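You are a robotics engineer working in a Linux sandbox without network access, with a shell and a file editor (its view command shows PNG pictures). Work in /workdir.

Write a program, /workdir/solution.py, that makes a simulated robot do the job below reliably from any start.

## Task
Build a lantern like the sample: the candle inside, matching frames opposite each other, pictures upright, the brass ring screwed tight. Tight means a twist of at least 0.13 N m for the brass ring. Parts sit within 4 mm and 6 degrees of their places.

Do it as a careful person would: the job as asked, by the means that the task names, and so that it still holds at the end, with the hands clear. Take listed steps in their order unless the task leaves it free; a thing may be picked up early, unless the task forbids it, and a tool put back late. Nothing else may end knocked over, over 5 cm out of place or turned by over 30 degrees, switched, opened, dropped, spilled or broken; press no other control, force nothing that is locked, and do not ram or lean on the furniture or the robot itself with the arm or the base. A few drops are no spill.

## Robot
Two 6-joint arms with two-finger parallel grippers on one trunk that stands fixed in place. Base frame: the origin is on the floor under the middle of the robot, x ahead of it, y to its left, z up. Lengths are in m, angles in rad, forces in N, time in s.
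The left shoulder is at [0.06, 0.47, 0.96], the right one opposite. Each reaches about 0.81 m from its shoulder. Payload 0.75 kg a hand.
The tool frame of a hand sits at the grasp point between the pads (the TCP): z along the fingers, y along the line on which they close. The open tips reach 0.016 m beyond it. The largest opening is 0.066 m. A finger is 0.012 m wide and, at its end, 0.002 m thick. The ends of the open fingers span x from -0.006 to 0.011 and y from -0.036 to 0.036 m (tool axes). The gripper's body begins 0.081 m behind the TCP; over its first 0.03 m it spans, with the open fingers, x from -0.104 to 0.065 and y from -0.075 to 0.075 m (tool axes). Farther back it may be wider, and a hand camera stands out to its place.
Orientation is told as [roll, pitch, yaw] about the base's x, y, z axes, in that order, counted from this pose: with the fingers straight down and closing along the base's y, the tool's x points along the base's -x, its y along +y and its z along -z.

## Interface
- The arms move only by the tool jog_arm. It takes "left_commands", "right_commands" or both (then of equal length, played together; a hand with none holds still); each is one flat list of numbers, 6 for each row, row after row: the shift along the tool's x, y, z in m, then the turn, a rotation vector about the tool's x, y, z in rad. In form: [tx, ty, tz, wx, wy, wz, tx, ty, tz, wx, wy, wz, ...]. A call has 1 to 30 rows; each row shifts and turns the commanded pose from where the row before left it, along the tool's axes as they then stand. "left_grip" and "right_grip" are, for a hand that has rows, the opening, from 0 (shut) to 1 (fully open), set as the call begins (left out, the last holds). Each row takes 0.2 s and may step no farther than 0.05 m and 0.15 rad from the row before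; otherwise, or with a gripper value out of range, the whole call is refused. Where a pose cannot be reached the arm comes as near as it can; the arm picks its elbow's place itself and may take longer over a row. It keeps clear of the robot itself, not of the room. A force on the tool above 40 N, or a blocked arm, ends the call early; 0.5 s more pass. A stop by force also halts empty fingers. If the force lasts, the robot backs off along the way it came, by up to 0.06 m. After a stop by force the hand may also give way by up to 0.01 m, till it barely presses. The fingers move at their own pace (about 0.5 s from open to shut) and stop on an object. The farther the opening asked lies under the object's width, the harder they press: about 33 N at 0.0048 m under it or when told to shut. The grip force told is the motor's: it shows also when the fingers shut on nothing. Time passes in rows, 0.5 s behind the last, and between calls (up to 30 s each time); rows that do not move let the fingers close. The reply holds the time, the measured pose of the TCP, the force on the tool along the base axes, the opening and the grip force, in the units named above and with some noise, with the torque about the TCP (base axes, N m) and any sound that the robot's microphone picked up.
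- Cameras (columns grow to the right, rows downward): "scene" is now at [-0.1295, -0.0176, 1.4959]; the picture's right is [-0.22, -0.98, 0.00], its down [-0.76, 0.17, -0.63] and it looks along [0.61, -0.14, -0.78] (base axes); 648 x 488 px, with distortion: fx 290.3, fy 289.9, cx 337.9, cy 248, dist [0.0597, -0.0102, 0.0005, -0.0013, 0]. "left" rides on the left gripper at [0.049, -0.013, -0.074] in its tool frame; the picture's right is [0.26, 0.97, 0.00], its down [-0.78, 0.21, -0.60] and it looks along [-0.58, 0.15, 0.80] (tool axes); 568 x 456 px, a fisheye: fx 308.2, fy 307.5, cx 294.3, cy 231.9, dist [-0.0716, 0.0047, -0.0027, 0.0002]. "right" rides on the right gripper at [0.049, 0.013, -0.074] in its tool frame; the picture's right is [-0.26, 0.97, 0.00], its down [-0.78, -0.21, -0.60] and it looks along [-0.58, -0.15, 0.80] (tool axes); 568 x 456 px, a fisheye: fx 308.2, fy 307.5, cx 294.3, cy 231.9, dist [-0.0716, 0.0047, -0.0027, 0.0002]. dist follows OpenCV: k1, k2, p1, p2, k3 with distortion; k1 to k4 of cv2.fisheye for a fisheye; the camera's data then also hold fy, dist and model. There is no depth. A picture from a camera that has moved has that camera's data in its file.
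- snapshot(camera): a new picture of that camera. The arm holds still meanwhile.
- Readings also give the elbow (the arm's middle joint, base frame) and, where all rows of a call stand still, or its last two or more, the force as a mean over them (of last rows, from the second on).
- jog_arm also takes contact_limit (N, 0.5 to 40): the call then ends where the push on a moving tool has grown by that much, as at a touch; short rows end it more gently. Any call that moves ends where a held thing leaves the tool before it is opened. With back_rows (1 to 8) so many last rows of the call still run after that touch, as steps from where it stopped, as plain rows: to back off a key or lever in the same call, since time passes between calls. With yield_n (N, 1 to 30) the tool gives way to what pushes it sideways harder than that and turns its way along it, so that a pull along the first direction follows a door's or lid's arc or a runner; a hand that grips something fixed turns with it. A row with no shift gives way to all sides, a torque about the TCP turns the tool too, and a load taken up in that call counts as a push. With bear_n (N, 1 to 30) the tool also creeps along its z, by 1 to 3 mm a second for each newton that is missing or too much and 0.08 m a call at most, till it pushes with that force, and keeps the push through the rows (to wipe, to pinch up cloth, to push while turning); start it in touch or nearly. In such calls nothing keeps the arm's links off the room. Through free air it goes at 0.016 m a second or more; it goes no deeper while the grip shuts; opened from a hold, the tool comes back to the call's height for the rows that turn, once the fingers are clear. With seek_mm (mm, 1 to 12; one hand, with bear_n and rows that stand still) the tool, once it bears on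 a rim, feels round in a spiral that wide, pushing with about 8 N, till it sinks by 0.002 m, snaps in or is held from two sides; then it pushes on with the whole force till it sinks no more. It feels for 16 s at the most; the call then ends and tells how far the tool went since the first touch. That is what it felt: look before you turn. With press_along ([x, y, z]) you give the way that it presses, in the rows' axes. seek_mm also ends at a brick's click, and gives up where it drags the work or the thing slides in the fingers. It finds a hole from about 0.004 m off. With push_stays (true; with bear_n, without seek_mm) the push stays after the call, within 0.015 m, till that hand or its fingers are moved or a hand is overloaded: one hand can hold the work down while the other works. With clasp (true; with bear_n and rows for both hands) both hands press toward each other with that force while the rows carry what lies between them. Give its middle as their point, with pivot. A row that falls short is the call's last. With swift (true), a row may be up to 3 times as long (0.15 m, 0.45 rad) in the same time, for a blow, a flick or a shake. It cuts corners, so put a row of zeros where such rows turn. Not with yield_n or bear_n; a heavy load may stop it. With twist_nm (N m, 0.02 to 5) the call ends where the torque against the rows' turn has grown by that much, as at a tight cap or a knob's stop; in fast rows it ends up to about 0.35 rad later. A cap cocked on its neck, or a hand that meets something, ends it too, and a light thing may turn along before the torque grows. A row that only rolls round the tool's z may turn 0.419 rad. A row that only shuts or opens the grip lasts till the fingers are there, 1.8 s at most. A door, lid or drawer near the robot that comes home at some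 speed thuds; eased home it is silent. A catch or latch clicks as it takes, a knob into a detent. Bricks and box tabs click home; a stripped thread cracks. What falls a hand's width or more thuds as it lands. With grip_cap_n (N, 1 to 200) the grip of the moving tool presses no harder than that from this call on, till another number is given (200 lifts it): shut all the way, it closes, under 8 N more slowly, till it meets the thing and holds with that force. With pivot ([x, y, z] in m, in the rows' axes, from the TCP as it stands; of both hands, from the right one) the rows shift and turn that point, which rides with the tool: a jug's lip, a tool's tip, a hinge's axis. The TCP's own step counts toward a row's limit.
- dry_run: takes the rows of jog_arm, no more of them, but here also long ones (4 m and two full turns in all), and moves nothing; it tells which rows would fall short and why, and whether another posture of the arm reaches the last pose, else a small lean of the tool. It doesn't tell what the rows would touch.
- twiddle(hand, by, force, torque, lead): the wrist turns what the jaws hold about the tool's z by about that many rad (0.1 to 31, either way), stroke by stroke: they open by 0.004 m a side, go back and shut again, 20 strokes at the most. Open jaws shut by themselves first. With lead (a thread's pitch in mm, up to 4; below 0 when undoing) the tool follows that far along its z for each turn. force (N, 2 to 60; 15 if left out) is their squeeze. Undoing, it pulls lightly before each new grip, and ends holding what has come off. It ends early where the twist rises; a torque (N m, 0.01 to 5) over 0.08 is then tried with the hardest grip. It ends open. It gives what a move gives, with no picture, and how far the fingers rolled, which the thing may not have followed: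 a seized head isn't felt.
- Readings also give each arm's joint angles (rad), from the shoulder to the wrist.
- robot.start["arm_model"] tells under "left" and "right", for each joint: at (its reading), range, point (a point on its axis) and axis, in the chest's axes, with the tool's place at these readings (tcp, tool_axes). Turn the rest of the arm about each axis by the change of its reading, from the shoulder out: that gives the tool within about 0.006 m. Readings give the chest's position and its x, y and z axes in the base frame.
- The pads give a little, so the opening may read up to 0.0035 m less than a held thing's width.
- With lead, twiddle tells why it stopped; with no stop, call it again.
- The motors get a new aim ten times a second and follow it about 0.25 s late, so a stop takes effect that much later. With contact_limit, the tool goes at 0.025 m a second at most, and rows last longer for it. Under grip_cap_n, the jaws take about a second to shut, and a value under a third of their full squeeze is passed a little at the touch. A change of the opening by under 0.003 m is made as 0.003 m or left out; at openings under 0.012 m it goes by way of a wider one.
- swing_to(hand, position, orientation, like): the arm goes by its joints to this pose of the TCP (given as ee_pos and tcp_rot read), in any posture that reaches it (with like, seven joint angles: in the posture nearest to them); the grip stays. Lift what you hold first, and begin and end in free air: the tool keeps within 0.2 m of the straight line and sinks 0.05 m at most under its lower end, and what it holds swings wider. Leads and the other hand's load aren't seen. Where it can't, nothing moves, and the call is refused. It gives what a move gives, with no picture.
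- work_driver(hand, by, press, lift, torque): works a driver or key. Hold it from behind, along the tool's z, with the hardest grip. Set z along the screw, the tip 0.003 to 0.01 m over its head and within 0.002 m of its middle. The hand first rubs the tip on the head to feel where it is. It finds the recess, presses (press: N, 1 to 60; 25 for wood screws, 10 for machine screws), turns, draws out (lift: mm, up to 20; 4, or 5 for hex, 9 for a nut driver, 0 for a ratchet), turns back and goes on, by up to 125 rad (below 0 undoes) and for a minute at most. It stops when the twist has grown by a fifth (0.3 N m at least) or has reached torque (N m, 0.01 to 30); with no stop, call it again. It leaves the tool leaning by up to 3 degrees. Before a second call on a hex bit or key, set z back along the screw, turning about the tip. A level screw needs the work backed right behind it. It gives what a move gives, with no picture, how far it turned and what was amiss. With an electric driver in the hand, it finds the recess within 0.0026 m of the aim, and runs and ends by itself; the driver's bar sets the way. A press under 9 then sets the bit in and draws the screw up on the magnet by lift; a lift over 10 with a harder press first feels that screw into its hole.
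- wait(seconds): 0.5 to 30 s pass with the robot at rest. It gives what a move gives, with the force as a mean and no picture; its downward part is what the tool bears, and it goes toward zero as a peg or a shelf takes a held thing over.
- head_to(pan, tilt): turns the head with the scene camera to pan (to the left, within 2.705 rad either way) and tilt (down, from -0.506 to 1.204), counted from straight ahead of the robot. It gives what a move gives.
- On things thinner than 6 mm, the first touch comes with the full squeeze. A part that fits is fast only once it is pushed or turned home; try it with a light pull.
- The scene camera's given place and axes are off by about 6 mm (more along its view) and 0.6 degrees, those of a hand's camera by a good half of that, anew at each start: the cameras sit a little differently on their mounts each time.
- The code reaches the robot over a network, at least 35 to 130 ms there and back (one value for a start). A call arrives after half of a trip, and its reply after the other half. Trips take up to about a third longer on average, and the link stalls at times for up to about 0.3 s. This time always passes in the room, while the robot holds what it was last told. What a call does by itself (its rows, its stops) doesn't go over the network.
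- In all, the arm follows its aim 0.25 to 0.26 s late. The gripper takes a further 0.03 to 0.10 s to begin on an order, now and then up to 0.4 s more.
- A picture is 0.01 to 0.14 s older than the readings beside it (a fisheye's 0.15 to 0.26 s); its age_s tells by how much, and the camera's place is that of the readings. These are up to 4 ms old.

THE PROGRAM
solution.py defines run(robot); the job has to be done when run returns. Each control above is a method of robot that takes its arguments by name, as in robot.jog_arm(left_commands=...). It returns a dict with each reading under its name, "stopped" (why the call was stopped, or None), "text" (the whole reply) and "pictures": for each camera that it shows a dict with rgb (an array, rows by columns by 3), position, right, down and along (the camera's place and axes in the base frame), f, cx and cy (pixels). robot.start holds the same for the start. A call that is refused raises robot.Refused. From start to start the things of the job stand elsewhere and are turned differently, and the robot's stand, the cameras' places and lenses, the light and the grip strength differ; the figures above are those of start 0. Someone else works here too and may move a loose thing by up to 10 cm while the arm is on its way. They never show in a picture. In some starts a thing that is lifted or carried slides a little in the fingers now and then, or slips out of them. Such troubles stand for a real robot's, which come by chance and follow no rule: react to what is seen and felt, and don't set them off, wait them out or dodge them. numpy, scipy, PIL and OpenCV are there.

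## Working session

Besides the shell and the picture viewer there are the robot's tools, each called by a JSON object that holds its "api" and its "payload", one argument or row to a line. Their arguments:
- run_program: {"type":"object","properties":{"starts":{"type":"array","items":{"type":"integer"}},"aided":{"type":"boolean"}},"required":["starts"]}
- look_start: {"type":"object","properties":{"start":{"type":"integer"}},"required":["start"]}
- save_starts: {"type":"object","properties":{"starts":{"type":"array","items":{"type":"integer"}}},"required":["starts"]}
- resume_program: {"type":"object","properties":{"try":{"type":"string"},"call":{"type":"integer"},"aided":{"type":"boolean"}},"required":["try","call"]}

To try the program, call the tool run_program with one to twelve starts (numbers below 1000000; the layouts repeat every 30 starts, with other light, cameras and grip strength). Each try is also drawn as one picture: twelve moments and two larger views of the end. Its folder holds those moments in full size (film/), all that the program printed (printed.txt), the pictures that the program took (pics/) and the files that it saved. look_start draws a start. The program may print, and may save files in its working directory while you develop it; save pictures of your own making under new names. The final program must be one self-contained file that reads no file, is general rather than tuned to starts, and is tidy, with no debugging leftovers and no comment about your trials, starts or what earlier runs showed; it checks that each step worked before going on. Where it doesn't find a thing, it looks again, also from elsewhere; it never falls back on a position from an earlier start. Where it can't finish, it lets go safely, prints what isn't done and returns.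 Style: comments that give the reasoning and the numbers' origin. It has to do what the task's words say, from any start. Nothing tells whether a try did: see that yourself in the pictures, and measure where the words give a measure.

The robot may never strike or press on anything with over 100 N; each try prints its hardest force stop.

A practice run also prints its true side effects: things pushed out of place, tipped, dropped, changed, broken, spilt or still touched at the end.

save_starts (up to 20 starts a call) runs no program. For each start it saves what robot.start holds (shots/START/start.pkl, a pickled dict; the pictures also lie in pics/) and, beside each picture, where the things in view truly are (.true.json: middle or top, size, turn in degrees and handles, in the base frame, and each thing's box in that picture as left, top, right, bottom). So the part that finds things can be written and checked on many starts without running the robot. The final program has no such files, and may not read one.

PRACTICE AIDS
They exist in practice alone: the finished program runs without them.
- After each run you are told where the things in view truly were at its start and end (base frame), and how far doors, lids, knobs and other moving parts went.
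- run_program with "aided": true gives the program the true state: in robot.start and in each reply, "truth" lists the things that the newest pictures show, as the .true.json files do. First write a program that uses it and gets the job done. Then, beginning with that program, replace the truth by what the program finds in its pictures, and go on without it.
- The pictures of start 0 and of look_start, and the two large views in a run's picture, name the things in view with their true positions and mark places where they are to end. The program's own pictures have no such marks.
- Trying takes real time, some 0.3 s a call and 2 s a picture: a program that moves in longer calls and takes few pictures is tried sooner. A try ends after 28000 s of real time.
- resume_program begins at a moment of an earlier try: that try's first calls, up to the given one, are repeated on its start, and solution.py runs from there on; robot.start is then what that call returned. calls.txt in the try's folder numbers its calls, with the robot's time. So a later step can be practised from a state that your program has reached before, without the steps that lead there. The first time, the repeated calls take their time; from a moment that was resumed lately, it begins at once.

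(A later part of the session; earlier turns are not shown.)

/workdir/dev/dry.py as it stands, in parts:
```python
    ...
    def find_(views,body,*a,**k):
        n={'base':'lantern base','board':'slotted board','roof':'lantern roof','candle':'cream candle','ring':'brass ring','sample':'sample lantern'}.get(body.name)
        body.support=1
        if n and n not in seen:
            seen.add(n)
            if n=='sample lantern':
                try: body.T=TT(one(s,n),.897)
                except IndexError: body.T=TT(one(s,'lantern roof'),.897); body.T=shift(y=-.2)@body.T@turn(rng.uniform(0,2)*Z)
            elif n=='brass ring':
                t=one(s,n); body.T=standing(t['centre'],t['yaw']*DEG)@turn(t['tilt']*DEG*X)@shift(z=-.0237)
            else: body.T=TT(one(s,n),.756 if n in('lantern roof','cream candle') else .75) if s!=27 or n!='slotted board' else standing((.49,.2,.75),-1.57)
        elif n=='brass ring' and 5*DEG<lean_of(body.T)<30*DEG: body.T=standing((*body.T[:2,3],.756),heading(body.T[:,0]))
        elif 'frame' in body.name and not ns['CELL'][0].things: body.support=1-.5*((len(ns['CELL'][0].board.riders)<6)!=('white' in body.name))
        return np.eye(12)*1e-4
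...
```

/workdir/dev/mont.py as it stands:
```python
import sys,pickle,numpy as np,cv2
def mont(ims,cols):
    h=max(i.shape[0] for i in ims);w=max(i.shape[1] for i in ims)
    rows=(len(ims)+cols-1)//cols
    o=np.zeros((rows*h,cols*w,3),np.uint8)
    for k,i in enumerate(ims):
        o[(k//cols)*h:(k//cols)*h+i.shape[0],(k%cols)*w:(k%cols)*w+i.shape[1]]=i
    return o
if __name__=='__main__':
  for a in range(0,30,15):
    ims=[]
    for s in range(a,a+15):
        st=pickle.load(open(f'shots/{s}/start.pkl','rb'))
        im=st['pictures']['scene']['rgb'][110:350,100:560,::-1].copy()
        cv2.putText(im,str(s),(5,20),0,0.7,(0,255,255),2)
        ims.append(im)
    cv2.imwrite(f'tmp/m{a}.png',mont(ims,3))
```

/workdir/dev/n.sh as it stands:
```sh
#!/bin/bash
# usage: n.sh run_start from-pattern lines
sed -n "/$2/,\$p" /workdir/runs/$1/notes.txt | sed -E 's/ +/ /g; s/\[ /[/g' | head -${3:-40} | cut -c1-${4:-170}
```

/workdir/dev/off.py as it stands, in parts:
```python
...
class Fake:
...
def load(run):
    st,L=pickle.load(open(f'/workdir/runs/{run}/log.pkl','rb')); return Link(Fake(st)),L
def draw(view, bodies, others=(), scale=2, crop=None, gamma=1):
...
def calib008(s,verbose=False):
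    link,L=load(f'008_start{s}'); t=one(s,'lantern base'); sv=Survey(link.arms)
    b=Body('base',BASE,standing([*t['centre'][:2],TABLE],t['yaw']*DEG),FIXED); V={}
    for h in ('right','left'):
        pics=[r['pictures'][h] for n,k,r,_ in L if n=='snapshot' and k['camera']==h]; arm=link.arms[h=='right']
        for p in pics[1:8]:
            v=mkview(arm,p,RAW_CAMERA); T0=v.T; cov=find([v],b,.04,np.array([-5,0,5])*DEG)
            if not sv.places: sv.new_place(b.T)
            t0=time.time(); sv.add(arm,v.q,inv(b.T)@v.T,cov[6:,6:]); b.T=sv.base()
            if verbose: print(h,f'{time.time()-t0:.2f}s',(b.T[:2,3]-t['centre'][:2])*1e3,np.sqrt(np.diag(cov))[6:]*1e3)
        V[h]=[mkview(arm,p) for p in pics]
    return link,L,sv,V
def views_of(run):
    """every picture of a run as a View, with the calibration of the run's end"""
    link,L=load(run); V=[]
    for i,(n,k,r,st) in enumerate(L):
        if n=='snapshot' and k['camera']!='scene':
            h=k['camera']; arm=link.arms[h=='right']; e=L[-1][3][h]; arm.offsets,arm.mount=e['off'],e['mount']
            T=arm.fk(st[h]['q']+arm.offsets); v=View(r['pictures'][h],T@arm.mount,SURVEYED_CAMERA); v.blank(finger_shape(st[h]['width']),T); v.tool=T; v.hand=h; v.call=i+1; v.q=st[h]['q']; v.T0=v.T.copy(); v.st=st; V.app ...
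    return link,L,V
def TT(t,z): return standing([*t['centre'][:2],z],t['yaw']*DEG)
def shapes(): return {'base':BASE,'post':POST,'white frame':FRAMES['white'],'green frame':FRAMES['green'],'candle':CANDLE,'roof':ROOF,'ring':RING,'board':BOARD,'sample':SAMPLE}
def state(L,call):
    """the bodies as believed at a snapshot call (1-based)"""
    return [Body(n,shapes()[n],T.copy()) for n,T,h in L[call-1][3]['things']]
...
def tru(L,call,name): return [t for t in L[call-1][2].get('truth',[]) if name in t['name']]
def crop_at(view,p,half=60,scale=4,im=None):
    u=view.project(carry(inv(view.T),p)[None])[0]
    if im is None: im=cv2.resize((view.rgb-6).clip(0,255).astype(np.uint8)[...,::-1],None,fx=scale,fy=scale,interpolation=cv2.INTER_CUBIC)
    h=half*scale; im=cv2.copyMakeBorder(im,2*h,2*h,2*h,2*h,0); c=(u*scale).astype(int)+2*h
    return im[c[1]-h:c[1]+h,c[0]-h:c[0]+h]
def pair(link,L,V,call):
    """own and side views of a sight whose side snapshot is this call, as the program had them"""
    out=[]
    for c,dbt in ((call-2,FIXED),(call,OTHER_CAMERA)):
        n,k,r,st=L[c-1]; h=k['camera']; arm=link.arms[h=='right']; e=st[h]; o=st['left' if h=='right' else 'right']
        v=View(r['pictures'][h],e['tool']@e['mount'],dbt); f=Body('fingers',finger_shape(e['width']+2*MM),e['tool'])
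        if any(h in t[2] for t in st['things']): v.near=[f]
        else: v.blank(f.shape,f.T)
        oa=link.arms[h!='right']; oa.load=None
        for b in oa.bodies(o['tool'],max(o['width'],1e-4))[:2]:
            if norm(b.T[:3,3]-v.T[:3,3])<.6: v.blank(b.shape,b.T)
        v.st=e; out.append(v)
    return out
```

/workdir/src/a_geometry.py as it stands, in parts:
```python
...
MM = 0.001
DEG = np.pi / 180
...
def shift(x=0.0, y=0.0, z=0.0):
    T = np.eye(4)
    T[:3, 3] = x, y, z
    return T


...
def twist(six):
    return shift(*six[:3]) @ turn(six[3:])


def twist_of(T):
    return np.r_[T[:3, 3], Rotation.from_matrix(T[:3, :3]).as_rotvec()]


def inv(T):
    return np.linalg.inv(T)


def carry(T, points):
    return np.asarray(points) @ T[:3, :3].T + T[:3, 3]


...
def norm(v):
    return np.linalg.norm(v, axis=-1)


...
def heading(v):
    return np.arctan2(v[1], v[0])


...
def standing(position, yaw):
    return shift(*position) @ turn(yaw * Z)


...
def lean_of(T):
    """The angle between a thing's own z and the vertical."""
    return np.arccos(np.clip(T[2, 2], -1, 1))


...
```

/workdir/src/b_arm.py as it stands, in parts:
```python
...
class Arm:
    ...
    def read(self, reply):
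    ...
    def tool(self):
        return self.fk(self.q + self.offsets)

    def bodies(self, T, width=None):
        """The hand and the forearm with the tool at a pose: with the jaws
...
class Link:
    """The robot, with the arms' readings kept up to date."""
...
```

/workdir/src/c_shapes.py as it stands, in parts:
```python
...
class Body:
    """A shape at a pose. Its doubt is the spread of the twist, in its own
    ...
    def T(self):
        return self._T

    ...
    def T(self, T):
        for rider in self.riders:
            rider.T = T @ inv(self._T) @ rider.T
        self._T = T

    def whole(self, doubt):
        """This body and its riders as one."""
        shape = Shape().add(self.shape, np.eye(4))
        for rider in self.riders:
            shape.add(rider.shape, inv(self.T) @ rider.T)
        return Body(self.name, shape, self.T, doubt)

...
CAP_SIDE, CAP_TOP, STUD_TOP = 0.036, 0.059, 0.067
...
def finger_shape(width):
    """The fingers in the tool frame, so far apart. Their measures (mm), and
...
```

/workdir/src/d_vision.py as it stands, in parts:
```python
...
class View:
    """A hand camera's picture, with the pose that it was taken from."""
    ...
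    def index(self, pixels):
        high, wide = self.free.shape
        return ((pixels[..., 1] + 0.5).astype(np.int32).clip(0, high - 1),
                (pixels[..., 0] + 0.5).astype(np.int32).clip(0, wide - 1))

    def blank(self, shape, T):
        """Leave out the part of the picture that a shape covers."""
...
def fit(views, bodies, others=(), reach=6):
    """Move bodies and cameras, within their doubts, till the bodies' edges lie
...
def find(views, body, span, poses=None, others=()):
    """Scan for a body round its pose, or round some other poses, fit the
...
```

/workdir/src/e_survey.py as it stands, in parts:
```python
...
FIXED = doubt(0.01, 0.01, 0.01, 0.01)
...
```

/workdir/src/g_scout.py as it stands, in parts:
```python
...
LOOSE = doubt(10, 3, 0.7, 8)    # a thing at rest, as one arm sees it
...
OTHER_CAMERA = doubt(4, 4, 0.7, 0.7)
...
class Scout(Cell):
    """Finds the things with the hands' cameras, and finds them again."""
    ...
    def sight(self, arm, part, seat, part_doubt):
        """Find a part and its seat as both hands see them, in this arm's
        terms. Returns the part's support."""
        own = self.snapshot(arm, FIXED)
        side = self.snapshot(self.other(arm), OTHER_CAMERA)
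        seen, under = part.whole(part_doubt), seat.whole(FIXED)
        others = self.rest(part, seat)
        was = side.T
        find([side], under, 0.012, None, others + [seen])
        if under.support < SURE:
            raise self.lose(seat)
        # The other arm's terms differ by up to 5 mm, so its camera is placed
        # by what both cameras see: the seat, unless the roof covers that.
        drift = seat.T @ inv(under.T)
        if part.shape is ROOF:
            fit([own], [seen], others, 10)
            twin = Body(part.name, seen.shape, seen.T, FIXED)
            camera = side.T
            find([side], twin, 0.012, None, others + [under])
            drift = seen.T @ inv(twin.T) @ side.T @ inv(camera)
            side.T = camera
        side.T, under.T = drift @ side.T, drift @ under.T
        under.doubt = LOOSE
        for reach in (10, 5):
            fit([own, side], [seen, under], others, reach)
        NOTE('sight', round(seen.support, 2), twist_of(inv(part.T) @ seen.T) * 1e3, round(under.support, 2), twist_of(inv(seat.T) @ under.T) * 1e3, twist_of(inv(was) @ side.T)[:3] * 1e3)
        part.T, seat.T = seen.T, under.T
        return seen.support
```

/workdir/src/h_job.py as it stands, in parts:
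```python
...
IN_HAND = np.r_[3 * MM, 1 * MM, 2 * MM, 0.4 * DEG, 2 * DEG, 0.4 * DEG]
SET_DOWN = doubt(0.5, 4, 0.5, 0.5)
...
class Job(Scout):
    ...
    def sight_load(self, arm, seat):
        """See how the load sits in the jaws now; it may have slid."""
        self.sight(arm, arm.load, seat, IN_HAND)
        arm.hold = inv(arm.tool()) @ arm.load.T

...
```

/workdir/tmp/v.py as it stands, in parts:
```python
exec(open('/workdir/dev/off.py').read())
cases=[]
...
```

View /workdir/tmp/a.png

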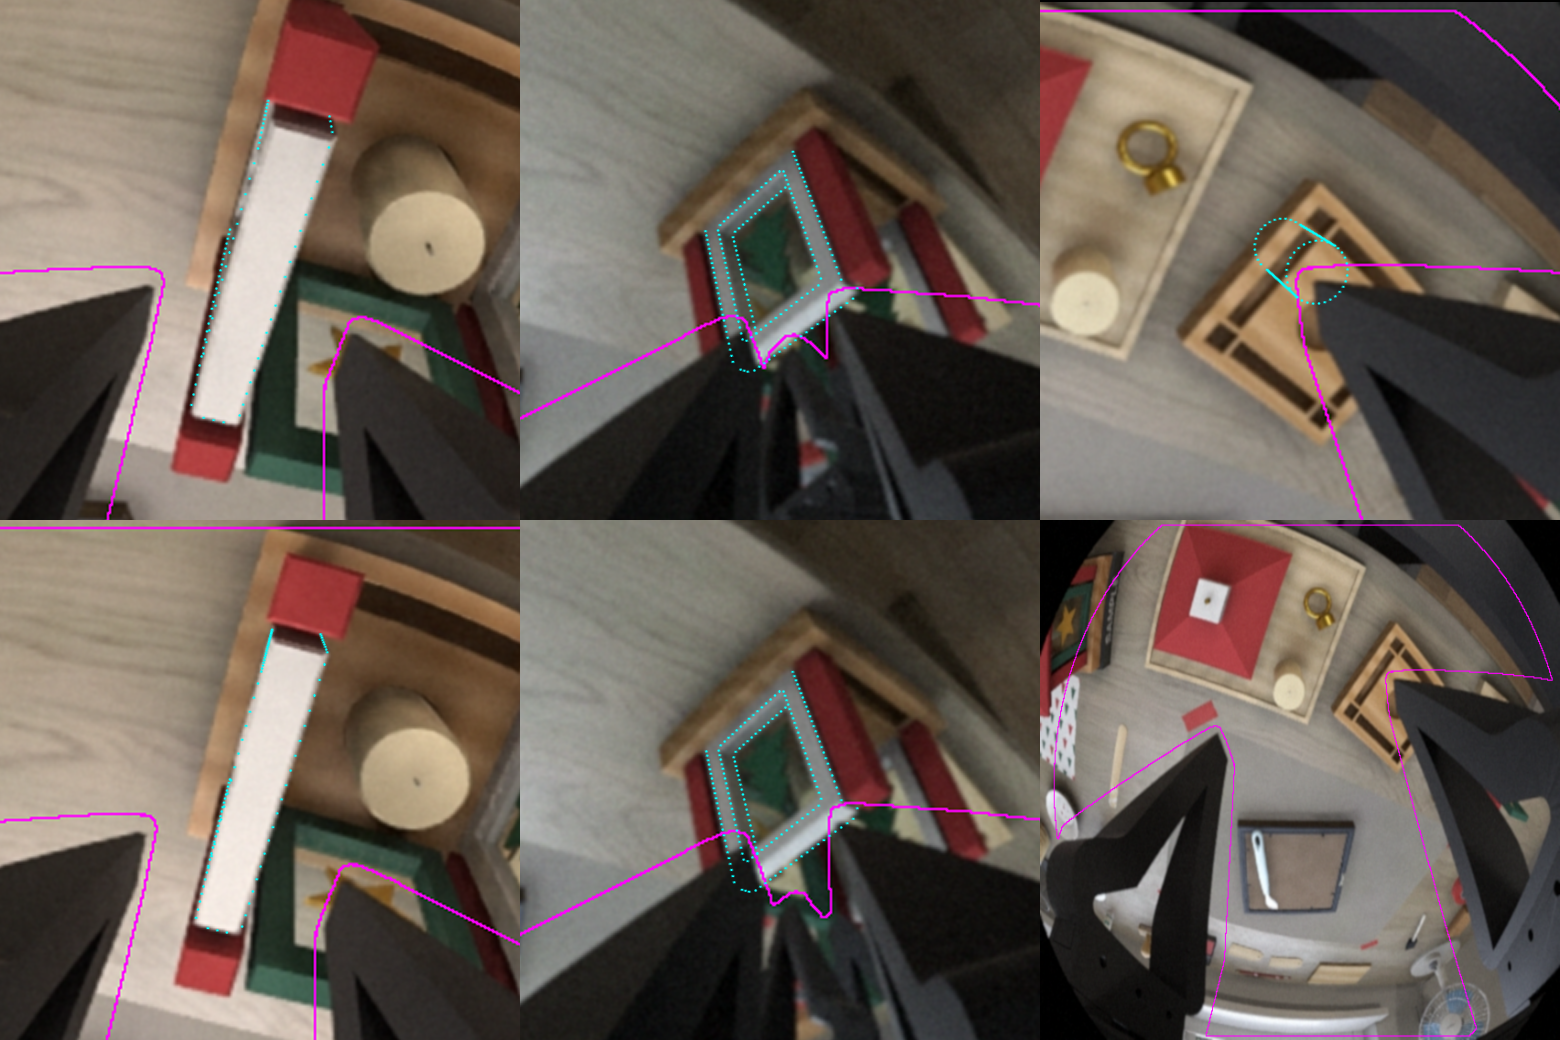

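```bash
cd /workdir; dev/n.sh 018_start35 "===== white" 300 150 | grep -v "hover\|^\[[0-9]*\] \['" | awk '/===== white/{n++} n>=1' | grep -v "match board\|take miss" | head -64
```

```text
[602] ===== white frame left tilt 0 0.0
[607] match white frame 0.81 [0.01 -0.78 0.03 -7.51 1.45 -1.21]
[611] width 0.0083 32.9
[612] lifted [-1.03 1.14 -1.97] [-0.7 0.1 -5.1]
[618] sight 0.66 [-0.44 -1. -1.43 -2.97 -4.59 -0.22] 0.77 [0.68 -0.32 -0.55 -2.42 -1.67 0.27] [-0.48 -1.83 -0.97]
[626] sight 0.54 [6.65 0.08 3.61 10.68 -78. -0.9 ] 0.73 [-0.12 0.34 0.12 0.8 3.16 -1.65] [-0.61 -2.29 -0.91]
[630] try 0 [4.2 -2.77 0.8 -11.82 -11.8 4.9 ]
[635] sight 0.54 [-1.87 0.38 0.22 0.68 15.58 3.08] 0.68 [0.07 -0.44 0. -3.44 -2.6 -1.75] [1.26 -1.79 0.06]
[639] try 1 [-3.91 -5.19 2.56 -14.67 0.55 -3.41]
[644] sight 0.59 [2.97 3.95 2.36 33.47 -14.88 -22.22] 0.74 [0.28 0.39 -0.31 0.51 -5.93 1.78] [1.44 -2.65 0.25]
[648] try 2 [2.29 -3.11 2.66 -10.76 -10.57 -1.84]
[653] sight 0.64 [-1.89 3.78 -3.19 37.74 19.97 -1.51] 0.69 [-0.08 -0.93 -1.39 -12.03 4.76 3.12] [0.89 -0.58 1.73]
[657] try 3 [-2.52 -5.21 1.26 -12.7 -2.62 0.86]
[662] sight 0.67 [2.16 1.94 4.02 17.18 -21.43 12.67] 0.74 [0.1 0.91 1.68 10.55 -0.06 -3.82] [0.76 -1.33 0.14]
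[666] try 4 [-1.93 -5.23 1.87 -17.13 0.44 7.11]
[671] sight 0.68 [2.09 1.02 1.32 11. -18.47 3.06] 0.75 [-0.31 0.16 0.41 2.41 -3.91 -0.43] [1.89 -2.43 -0.11]
[675] try 5 [1. -2.59 1.8 -7.13 -1.9 3.29]
[680] sight 0.65 [0.96 0.19 1.37 2.03 -5.83 0.96] 0.74 [0.33 -0.24 0.18 -3.11 0.47 3.16] [1.18 -1.36 -0.06]
[684] try 6 [-0.16 -3.78 1.93 -15.16 0.02 4.29]
[689] sight 0.64 [0.91 0.33 0.75 5.62 -7.22 3.43] 0.76 [-0.14 0.07 -0.25 1.17 0.15 -1.89] [1.42 -1.88 0.03]
[693] try 7 [-0.26 -3.11 2.14 -8.52 1.96 7.56]
[694] TROUBLE the white frame does not go in
[704] sight 0.57 [0.35 -0.62 -1.6 -5.47 -0.81 3.79] 0.8 [-0.12 0.8 1.65 6.36 2.99 -2.6 ] [0.61 0.09 -1.08]
[712] sight 0.75 [-0.84 -0.4 0.82 -1.74 8.11 -2.03] 0.8 [0.19 -0.72 -1.36 -5.67 -1.45 3.67] [0.17 -0.53 -0.43]
[716] try 0 [1.31 -3. 1.14 -10.43 -1.79 2.62]
[721] sight 0.72 [0.57 0.66 0.52 4.58 -5.23 -3.41] 0.77 [0.18 -0.2 -0.07 0.26 -2.34 -3.06] [1.14 -1.28 -0.58]
[725] try 1 [-0.18 -1.57 1.52 -5.89 0.09 8.12]
[730] sight 0.73 [0.19 0.05 1. 2.76 -0.33 -1.66] 0.77 [-0.08 0.17 -0.19 -0.77 1.37 2.33] [0.5 -0.46 -0.04]
[734] try 2 [0.38 -2.59 1.77 -8.93 -0.13 2.61]
[739] sight 0.75 [0.78 -0.23 0.43 -0.21 -4.03 4.46] 0.78 [-0.09 -0.05 0.26 0.76 -1.03 -1.9 ] [1.03 -0.61 -0.2 ]
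[743] try 3 [0.01 -2.73 1.22 -7.4 -3.45 0.67]
[748] sight 0.74 [-0.1 0.06 0.87 3.4 0.47 -6.23] 0.78 [-0.05 0.08 -0.12 -0.23 0.83 2.19] [0.84 -0.68 -0.15]
[752] try 4 [-1.14 -3.39 1.58 -11.38 1.37 8.8 ]
[757] sight 0.74 [0.54 -0.23 0.69 0.53 -2.52 -0.69] 0.78 [-0.14 -0.16 -0.01 0.06 0.25 -1.88] [1.06 -0.84 -0.23]
[761] try 5 [0.25 -2.94 1.26 -8.23 -1.76 1.85]
[766] sight 0.73 [0.49 -0.14 0.67 0.09 -1.69 -0.6 ] 0.79 [0.12 -0.09 0.01 -0.52 -0.56 -0.4 ] [1.37 -0.46 0.1 ]
[770] try 6 [0.38 -0.55 1.04 -6.12 -4.31 4.29]
[775] sight 0.72 [-1.33 -0.18 0.83 -0.21 12.47 -1.36] 0.77 [0.22 0.09 -0.07 0.23 -0.52 2.12] [0.64 -0.62 -0.3 ]
[779] try 7 [-0.18 -3.87 1.35 -10.25 -4.59 2.76]
[780] TROUBLE the white frame does not go in
[790] sight 0.7 [-1.14 -2.45 -0.72 -20.67 15.28 3.52] 0.81 [-0.48 0.24 0.81 2.16 4.56 -0.28] [-0.06 0.37 -0.43]
[798] sight 0.81 [0.09 -0.27 0.57 -1.82 -0.73 0.42] 0.79 [0.56 -0.07 -1.38 -3.32 -4.04 0.44] [0.2 -0.62 0.39]
[802] try 0 [-0.28 0.2 -4.19 1.74 -1.35 1.77]
[803] half [-0.26 0.58 -7.51 1.88 -0.51 3.71]
[804] down [0.8 -1.14 -9.93 -4.01 -3.39 3.3 ]
[810] sight 0.78 [-0.09 -0.24 1.31 5.78 4.61 2.39] 0.77 [-0.07 -0.27 0.57 0.96 0.23 -2.31] [0.71 -0.72 -0.13]
[810] final [-0.13 0.04 0.69 4.82 4.39 4.7 ]
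[810] ===== white frame left tilt 0 0.0
[815] match white frame 0.83 [-0.02 -0.52 0.13 -4.76 -0.19 -2.16]
[819] width 0.0079 33.0
[820] lifted [1.07 -0.27 -1.16] [-0.4 -0.3 -5.5]
[826] sight 0.69 [-1.01 -0.25 2.26 7.27 -4.8 10.8 ] 0.71 [-1.31 0.4 0.19 5.2 1.58 0.3 ] [1.01 -1.97 -0.59]
[834] sight 0.52 [6.51 -0.31 2.83 -0.75 -70.14 -0.05] 0.66 [0.69 0.42 -0.03 -0.53 -0.02 4.17] [0.36 0.57 1.17]
[838] try 0 [2.28 -2.34 0.69 -10.17 -7.46 3.12]
[843] sight 0.63 [-2.02 0.42 2.28 3.76 24.81 -6.35] 0.61 [0.14 -0.46 0.2 -3.04 -0.37 2. ] [-3.84 3.03 2.66]
[847] try 1 [4.57 -2.67 0.83 -11.82 -1.97 1.54]
[852] sight 0.55 [-5.49 1.02 0.27 9.2 53.02 -7.55] 0.61 [-0.71 -0.33 -0.16 -2.29 2.52 -1.94] [-3.41 2.38 2.44]
[856] try 2 [5.59 -1.92 0.05 -10.01 -6.63 8.97]
[861] sight 0.51 [1.23 1.07 -0.8 9.61 -8.45 -12.41] 0.61 [0.46 0.13 -0.16 -2.57 -1.19 1.84] [-7.3 5.55 5.46]
[865] try 3 [1.31 -0.8 -0.53 -5.79 -3.98 0.76]
[870] sight 0.59 [-5.8 0.37 -0.48 2.97 60.75 3.23] 0.61 [-0.36 0.36 -0.21 6.07 0.19 -4.32] [0.78 1.16 0.91]
[874] try 4 [-0.75 -2.31 0.22 -7.09 1.28 3.63]
[879] sight 0.51 [-2.14 -0.84 0.63 -2.6 17.68 -0.45] 0.67 [-0.52 -0.4 -0.18 -3.09 2.53 -0.43] [1.72 0.14 -0.04]
[883] try 5 [-0.24 -1.07 -2.2 -2.73 1.76 5.93]
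```

```bash
cd /workdir; dev/n.sh 018_start40 "===== roof" 40 150; dev/n.sh 018_start35 "===== roof" 40 150
```

```text
[667] ===== roof right tilt 10 0.0
[672] match roof 0.79 [-0.29 -0.08 0.19 1.55 1.15 1.17]
[675] take miss [1.37 -0.85 2.13 2.93 -0.95 2.69]
[676] width 0.0355 26.7
[677] lifted [-0.32 -1.46 -3.7 ] [-0.6 0.2 -8.3]
[683] sight 0.76 [0.87 -0.28 0.31 -4.3 0.3 -1.69] 0.67 [-1.3 2.24 0.74 -16.8 -9.67 1.68] [1.67 -1.76 -6.31]
[688] sight 0.78 [0.09 0.11 0.01 -0.32 -2.55 0.73] 0.64 [0.12 -1.11 0.9 -7.09 -2.25 -10.16] [4.28 0.45 -4.41]
[691] hover [-0.08 -0.67 4.98 -1.57 2.64 -1.13]
[692] try 0 [-0.44 0.51 -3.02 1.27 0.03 2.32]
[693] half [0.02 0.1 -2.83 -0.38 -2.42 1.86]
[694] down [0.55 -0.42 -5.83 -2.66 -5.21 2.3 ]
[700] sight 0.83 [-1.19 -0.4 0.85 9.87 56.66 -7.17] 0.62 [-0.53 0.64 -1.06 2.53 3.92 12.72] [-0.6 1.06 -4.62]
[700] final [-1.53 -0.42 1.92 6.31 59.12 -20.02]
[700] TROUBLE the roof does not sit in its place
[703] ===== roof right tilt 15 0.0
[707] match roof 0.79 [-0.2 0.02 0.07 -0.46 -0.78 0.32]
[710] take miss [-0.12 -0.65 0.97 1.44 -0.67 -3.26]
[711] width 0.0355 27.2
[712] lifted [-0.42 0.82 -1.89] [-0.7 -1.7 -6.8]
[718] sight 0.77 [0.25 -0.13 0.13 -0.9 4.49 -0.37] 0.67 [1.07 -2.89 -0.54 -5.37 -5.95 -11.94] [4.67 -3.39 -4.53]
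[723] sight 0.8 [-0.1 -0. 0.35 -0.37 -2.05 0.08] 0.63 [0.26 -0.4 0.65 -8.12 -3.63 2.64] [4.16 -3.76 -4.79]
[726] hover [-0.67 0.3 2.91 -0.24 5.34 2.16]
[727] try 0 [0.64 0.55 -2.75 3.24 -0.19 2.63]
[728] half [-0.17 0.84 -6.26 5.9 1.68 2.46]
[729] down [0.02 0.12 -8.17 3.74 -0.1 2.52]
[735] sight 0.86 [-0.08 -0.47 -1.63 14.07 -22.6 4.16] 0.6 [-0.65 -0.36 -0.51 3.8 10.89 5.22] [2.56 -2.34 -4.9 ]
[735] final [0.73 0.2 -1.12 3.13 -18.81 -0.96]
[1086] ===== roof right tilt 10 0.0
[1091] match roof 0.74 [0.21 -0.47 -0.04 -0.56 -0.78 3.21]
[1094] take miss [-0.62 -0.19 0.68 -1.66 -2.35 0.55]
[1095] width 0.0356 33.0
[1096] lifted [0.14 -0.57 -1.66] [0.4 -0.4 -8.5]
[1102] sight 0.74 [-0.02 -0.21 -0.1 1.96 1.69 -1.56] 0.68 [0.28 -3.79 -0.48 -32.34 -4.42 2.74] [2.96 -8.19 -5.21]
[1107] sight 0.77 [0.17 0.02 0.03 0.06 -2.01 0.79] 0.62 [0.64 -2.57 -3.28 -39.46 -14.79 3.04] [1.51 -6.5 -5.34]
[1110] hover [-1.17 -0.02 1.41 3.32 6.07 -2.14]
[1111] try 0 [0.39 -1.33 -0.43 -0.63 -0.91 1.12]
[1116] sight 0.75 [0.22 -0.01 0.06 -0.15 1.18 -0.02] 0.67 [-1.39 2.6 2.79 32.52 15.75 -5.18] [3.68 -6.13 -5.26]
[1119] hover [0.44 0.18 2.9 1.51 4.28 0.18]
[1120] try 1 [-0.04 1.09 -7.45 4.78 0.07 0.55]
[1121] half [-0.25 0.16 -8.39 5.84 -1.92 -1.34]
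[1122] down [0.06 -0.05 -8.37 3.81 -6.67 -1.99]
[1128] sight 0.79 [0.04 0.83 -0.35 11.06 -24.08 0.83] 0.65 [-0.24 0.85 -0.89 -0.03 0.71 -1.07] [2.81 -3.85 -5.17]
[1128] final [-0.81 0.68 0.54 10.36 -24.11 1.91]
```

```bash
cd /workdir; python3 - <<'E'
s=open('dev/off.py').read(); i=s.index('def pair(')
s=s[:i]+'''def pair(link,L,V,call):
    """own and side views of a sight whose side snapshot is this call, as the program had them"""
    out=[]
    for c,dbt in ((call-2,FIXED),(call,OTHER_CAMERA)):
        n,k,r,st=L[c-1]; h=k['camera']; e=st[h]; o=st['left' if h=='right' else 'right']
        v=View(r['pictures'][h],e['tool']@e['mount'],dbt); f=Body('fingers',finger_shape(e['width']+2*MM),e['tool'])
        oa=link.arms[h!='right']; oa.load=None; v.near=oa.bodies(o['tool'],o['width']+2*MM)
        if any(h in t[2] for t in st['things']): v.near.append(f)
        else: v.blank(f.shape,f.T)
        v.st=e; out.append(v)
    return out
def scene_at(L,call):
    """bodies, held part and its seat (with riders) at a sight"""
    B=state(L,call); th=L[call-1][3]['things']; k=[i for i,t in enumerate(th) if t[2]]
    part=B[k[0]] if k else None; get=lambda n:[b for b in B if b.name==n][0]
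    if part and part.name=='ring': return B,part,get('roof')
    base=get('base'); base.riders=[b for b in B if b not in (base,part) and b.name not in ('ring','roof') and norm((inv(base.T)@b.T)[:2,3])<.08]
    if part and part.name=='roof': ring=get('ring'); ring.T=standing(carry(part.T,CAP_TOP*Z),heading(ring.T[:,0])); part.riders=[ring]
    return B,part,base
'''
open('dev/off.py','w').write(s)
E
cat > tmp/w.py <<'E'
exec(open('/workdir/dev/off.py').read())
link,L,V=views_of('018_start35')
rows=[]
for c in (626,834):
    own,side=pair(link,L,V,c); B,part,seat=scene_at(L,c); others=[b for b in B if b is not part and b is not seat and b not in seat.riders]
    print(c,carry(part.T,.057*Z),[(t['centre'],t.get('tilt')) for t in tru(L,c,'tree') if t['centre'][1]<.15])
    seen,under=part.whole(IN_HAND),seat.whole(FIXED); find([side],under,.012,None,others+[seen]); d=seat.T@inv(under.T); side.T,under.T=d@side.T,seat.T; under.doubt=LOOSE
    ims=[draw(v,[seen],others+[under],scale=s,crop=460) for v,s in ((own,1.5),(side,2.5))]
    for r in (10,5): fit([own,side],[seen,under],others,r)
    print(twist_of(inv(part.T)@seen.T)*1e3,seen.support)
    ims+=[draw(v,[seen],others+[under],scale=s,crop=460) for v,s in ((own,1.5),(side,2.5))]
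    rows.append(np.hstack(ims))
cv2.imwrite('/workdir/tmp/a.png',np.vstack(rows))
E
python3 tmp/w.py
```

```text
626 [0.28 0.1  0.85] [([0.285, 0.105, 0.849], 0)]
[  6.65   0.08   3.61  10.68 -78.    -0.9 ] 0.5384296489458952
834 [0.28 0.   0.85] [([0.282, 0.005, 0.848], 0), ([0.284, 0.103, 0.821], 0)]
[  6.51  -0.31   2.83  -0.75 -70.14  -0.05] 0.5204611635496564
```

View /workdir/tmp/a.png

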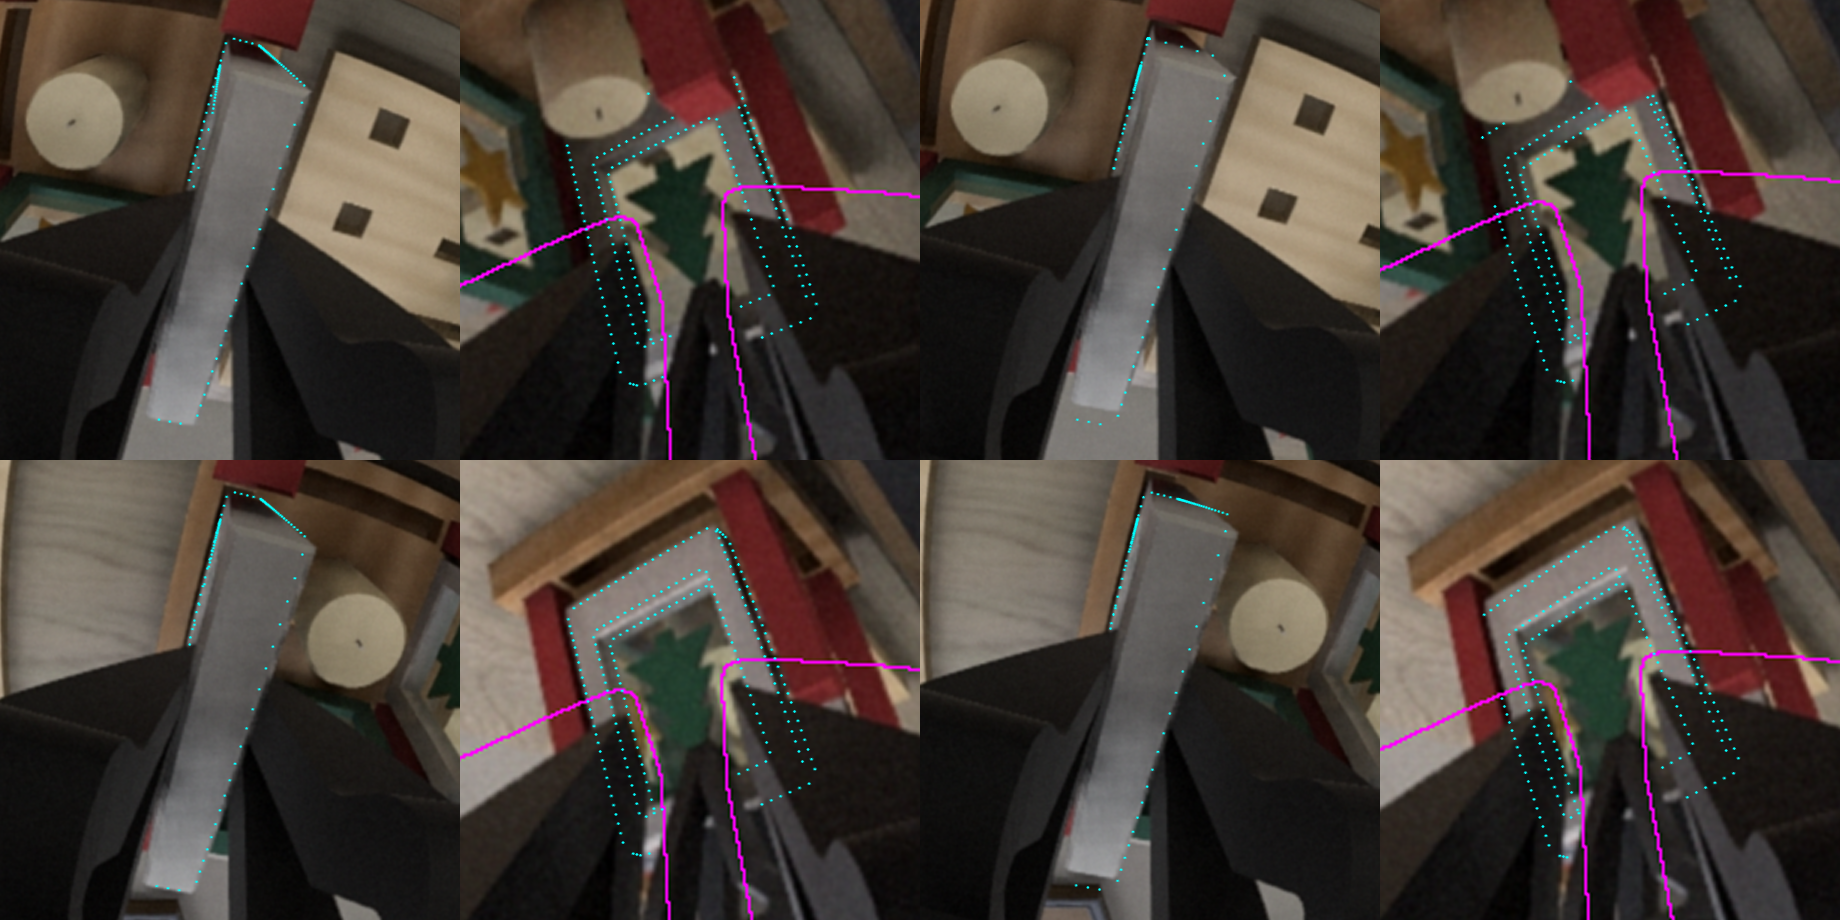

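```bash
cd /workdir; cat > dev/bench_make.py <<'E'
# collects the sights of aided runs with their truth into tmp/bench_RUN.pkl
exec(open('/workdir/dev/off.py').read())
KEY={'post':'square post','white frame':'tree','green frame':'star','candle':'candle','roof':'lantern roof','ring':'brass'}
MID={'post':.058,'white frame':.057,'green frame':.057,'candle':.030,'roof':.033,'ring':.0237,'base':.013}
for run in sys.argv[1:]:
    link,L=load(run); out=[]; n=0
    notes=open(f'/workdir/runs/{run}/notes.txt').read().split('\n'); last=None
    for i,l in enumerate(notes):
        if '=====' in l or 'TROUBLE' in l: n=0
        if '] sight' not in l: continue
        c=int(l[1:l.index(']')]); final='] final' in notes[i+1]; th=L[c-1][3]['things']; k=[j for j,t in enumerate(th) if t[2]]
        if k: last=k[0]
        n+=1
        if n>4 and not final: continue
        name=th[last][0]; T=th[last][1]; mid=carry(T,MID[name]*Z)
        tr=L[c-1][2].get('truth',[])+L[c-3][2].get('truth',[])
        a=[t for t in tr if KEY[name] in t['name']]; b=[t for t in tr if t['name']==('lantern roof' if name=='ring' else 'lantern base')]
        if not a or not b: continue
        a=min(a,key=lambda t:norm(t['centre']-mid))
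        if norm(a['centre']-mid)>.03: continue
        out.append(dict(run=run,call=c,final=final,k=last,name=name,n=n,part=a,seat=b[0],L={c-3:L[c-3][:2]+({'pictures':L[c-3][2]['pictures']},L[c-3][3]),c-1:L[c-1][:2]+({'pictures':L[c-1][2]['pictures']},L[c-1][3])}))
    pickle.dump(out,open(f'/workdir/tmp/bench_{run}.pkl','wb')); print(run,len(out))
E
python3 dev/bench_make.py 017_start3{1,3,4,5} 018_start3{1,5,8} 018_start40
cat > dev/bench.py <<'E'
# replays sights through Scout.sight; usage: bench.py [kinds] ; env PERT=1 adds slips, V=1 lists the bad ones
import os
exec(open('/workdir/dev/off.py').read()); import multiprocessing as mp
NOTE=lambda *a:0
MID={'post':.058,'white frame':.057,'green frame':.057,'candle':.030,'roof':.033,'ring':.0237,'base':.013}
if os.environ.get('PATCH'): exec(open(os.environ['PATCH']).read())
link=Link(Fake(pickle.load(open('/workdir/shots/0/start.pkl','rb'))))
def case(f):
    kinds=sys.argv[1].split(',') if len(sys.argv)>1 else ['']; res=[]
    for e in pickle.load(open(f,'rb')):
        kind=e['name'].split()[-1]+('_end' if e['final'] else '')
        if not any(kind==k or not k for k in kinds) or (e['run'][:3]=='017' and e['name']=='roof'): continue
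        L,c=e['L'],e['call']; B=state(L,c); part=B[e['k']]; get=lambda n:[b for b in B if b.name==n][0]
        if part.name=='ring': seat=get('roof')
        else:
            seat=get('base'); seat.riders=[b for b in B if b not in (seat,part) and b.name not in ('ring','roof') and norm((inv(seat.T)@b.T)[:2,3])<.08]
        if part.name=='roof': ring=get('ring'); ring.T=standing(carry(part.T,CAP_TOP*Z),heading(ring.T[:,0])); part.riders=[ring]
        own,side=pair(link,L,None,c); J=Job.__new__(Job); J.things=B; J.lost=[]; J.left,J.right=link.arms; J.link=link; J.ring=None
        vs=[own,side]; J.snapshot=lambda *a:vs.pop(0); arm=link.arms[L[c-3][1]['camera']=='right']
        arm.q,arm.offsets=own.st['q'],own.st['off']; arm.load=None if e['final'] else part
        if os.environ.get('PERT') and not e['final']:
            r=np.random.default_rng(c); s=float(os.environ['PERT']); g=carry(inv(part.T),own.st['tool'][:3,3])
            part.T=part.T@shift(*g)@twist(s*np.r_[r.uniform(-2,2)*MM,0,r.uniform(-5,5)*MM,0,r.uniform(-4,4)*DEG,0])@shift(*-g)
        arm.hold=inv(arm.tool())@part.T; T0=part.T
        try:
            if e['final']: sup=J.inspect(arm,part,seat) if hasattr(J,'inspect') else J.sight(arm,part,seat,SET_DOWN)
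            else: J.sight_load(arm,seat); sup=part.support
        except Trouble as t: sup=-1
        est=carry(part.T,MID[part.name]*Z)-carry(seat.T,MID[seat.name]*Z); err=part.T[:3,:3].T@(est-(np.array(e['part']['centre'])-e['seat']['centre']))
        res.append((kind,e['run'][2:3]+':'+e['run'][-2:],c,e['n'],err*1e3,lean_of(inv(seat.T)@part.T)/DEG-e['part'].get('tilt',0),sup or 0))
    return res
if __name__=='__main__':
    cv2.setNumThreads(1); t0=time.time()
    with mp.Pool(2) as p: R=sum(p.map(case,sorted(glob.glob('/workdir/tmp/bench_*.pkl')),1),[])
    for kind in sorted({r[0] for r in R}):
        Q=[r for r in R if r[0]==kind]; E=np.array([r[4] for r in Q]); t=np.array([r[5] for r in Q]); S=np.array([r[6] for r in Q])
        bad=[r for r in Q if norm(r[4][:2])>1.8 or abs(r[4][2])>2.5 or abs(r[5])>2]
        print(f'{kind:10} n{len(Q):3} rms',np.sqrt((E**2).mean(0)),'meanz',E[:,2].mean().round(2),f'tilt {np.sqrt((t**2).mean()):.2f} sup {S.mean():.2f} {S.min():.2f} bad',len(bad))
        if os.environ.get('V'):
            for r in bad[:int(os.environ['V'])]: print('    ',r[1],r[2],r[3],r[4].round(1),round(r[5],1),round(r[6],2))
    print(round(time.time()-t0),'s')
E
sed -i 's/        part.T, seat.T = seen.T, under.T\n        return seen.support/XX/' src/g_scout.py; python3 - <<'E'
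f='/workdir/src/g_scout.py'; s=open(f).read(); s=s.replace("        part.T, seat.T = seen.T, under.T\n","        part.T, part.support, seat.T = seen.T, seen.support, under.T\n"); open(f,'w').write(s)
E
OMP_NUM_THREADS=1 V=6 python3 dev/bench.py
```

```text
017_start31 7
017_start33 37
017_start34 49
017_start35 7
018_start31 3
018_start35 55
018_start38 33
018_start40 36
candle     n 17 rms [0.91 0.66 1.78] meanz -1.24 tilt 1.05 sup 0.49 0.40 bad 3
     7:33 89 1 [ 1.2 -0.2 -2.9] -1.3 0.4
     8:31 108 1 [ 0.8 -0.4 -2.5] -1.1 0.45
     8:40 88 1 [ 1.6 -0.2 -2.7] -1.7 0.45
candle_end n  8 rms [0.59 0.47 0.68] meanz -0.6 tilt 0.77 sup 0.57 0.50 bad 0
frame      n 66 rms [1.17 0.74 4.1 ] meanz 1.87 tilt 1.33 sup 0.66 0.50 bad 26
     7:33 594 2 [-0.2  0.3  2.5] -0.4 0.71
     7:33 684 3 [-1.3 -0.7  3. ] 0.7 0.59
     7:34 616 2 [-1.3 -0.7  3.8] 1.1 0.79
     7:34 698 1 [2.3 0.4 1.4] -0.5 0.76
     8:35 581 2 [-1.6 -0.4  1.1] 2.3 0.51
     8:35 618 1 [-1.8 -1.2  1.6] 0.5 0.66
frame_end  n 21 rms [0.68 0.47 1.6 ] meanz 1.05 tilt 1.89 sup 0.67 0.50 bad 5
     8:35 891 8 [-0.3  0.1  2.8] 0.5 0.66
     8:35 1046 6 [-2.2  0.6 -2.3] -8.5 0.58
     8:38 664 3 [ 0.1 -0.1  3.6] 0.1 0.74
     8:38 724 5 [ 0.3 -0.   3.1] 0.4 0.81
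     8:40 631 3 [0.8 0.6 2.6] 0.4 0.74
post       n 43 rms [0.54 0.49 0.75] meanz 0.44 tilt 0.45 sup 0.84 0.72 bad 0
post_end   n 20 rms [0.57 0.54 0.74] meanz 0.45 tilt 0.42 sup 0.85 0.75 bad 0
ring       n 23 rms [0.54 0.56 1.19] meanz 1.12 tilt 0.85 sup 0.70 0.62 bad 1
     7:31 193 3 [-1.   0.2  0.9] 2.0 0.71
roof       n  7 rms [2.66 1.17 1.52] meanz -0.58 tilt 1.04 sup 0.76 0.73 bad 4
     8:35 1102 1 [ 3.5  0.8 -0.8] 0.7 0.76
     8:35 1107 2 [5.5 1.2 2.7] 1.3 0.76
     8:40 683 1 [-1.7 -1.7 -1.1] -0.1 0.77
     8:40 688 2 [-1.  -1.7 -1.6] -0.2 0.77
roof_end   n  3 rms [1.58 1.52 1.38] meanz -0.8 tilt 1.14 sup 0.82 0.78 bad 2
     8:40 700 3 [-1.6 -2.  -2.1] -0.7 0.83
     8:40 735 3 [ 1.8 -1.6 -1. ] 1.0 0.84
80 s
```

```bash
cd /workdir; cat > tmp/w.py <<'E'
exec(open('/workdir/dev/off.py').read())
ims=[]
for run,c in (('018_start35',618),('018_start38',644),('018_start40',None),('017_start33',None)):
    link,L,V=views_of(run)
    if c is None: c=[v.call for v in V if L[v.call-3][0]=='snapshot' and any('green' in t[0] and t[2] for t in v.st['things'])][0]
    own,side=pair(link,L,V,c); B,part,seat=scene_at(L,c)
    own.rgb=(own.rgb-6)*(230/np.percentile(own.rgb,99))+6
    p=carry(part.T,[-.03,0,.114]); q=carry(part.T,[.03,0,.114])
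    im=draw(own,[part],scale=4)
    ims.append(np.vstack([crop_at(own,p,50,4),crop_at(own,p,50,4,im),crop_at(own,q,50,4,im)]))
cv2.imwrite('/workdir/tmp/a.png',np.hstack(ims))
E
python3 tmp/w.py
```

```text
(no output)
```

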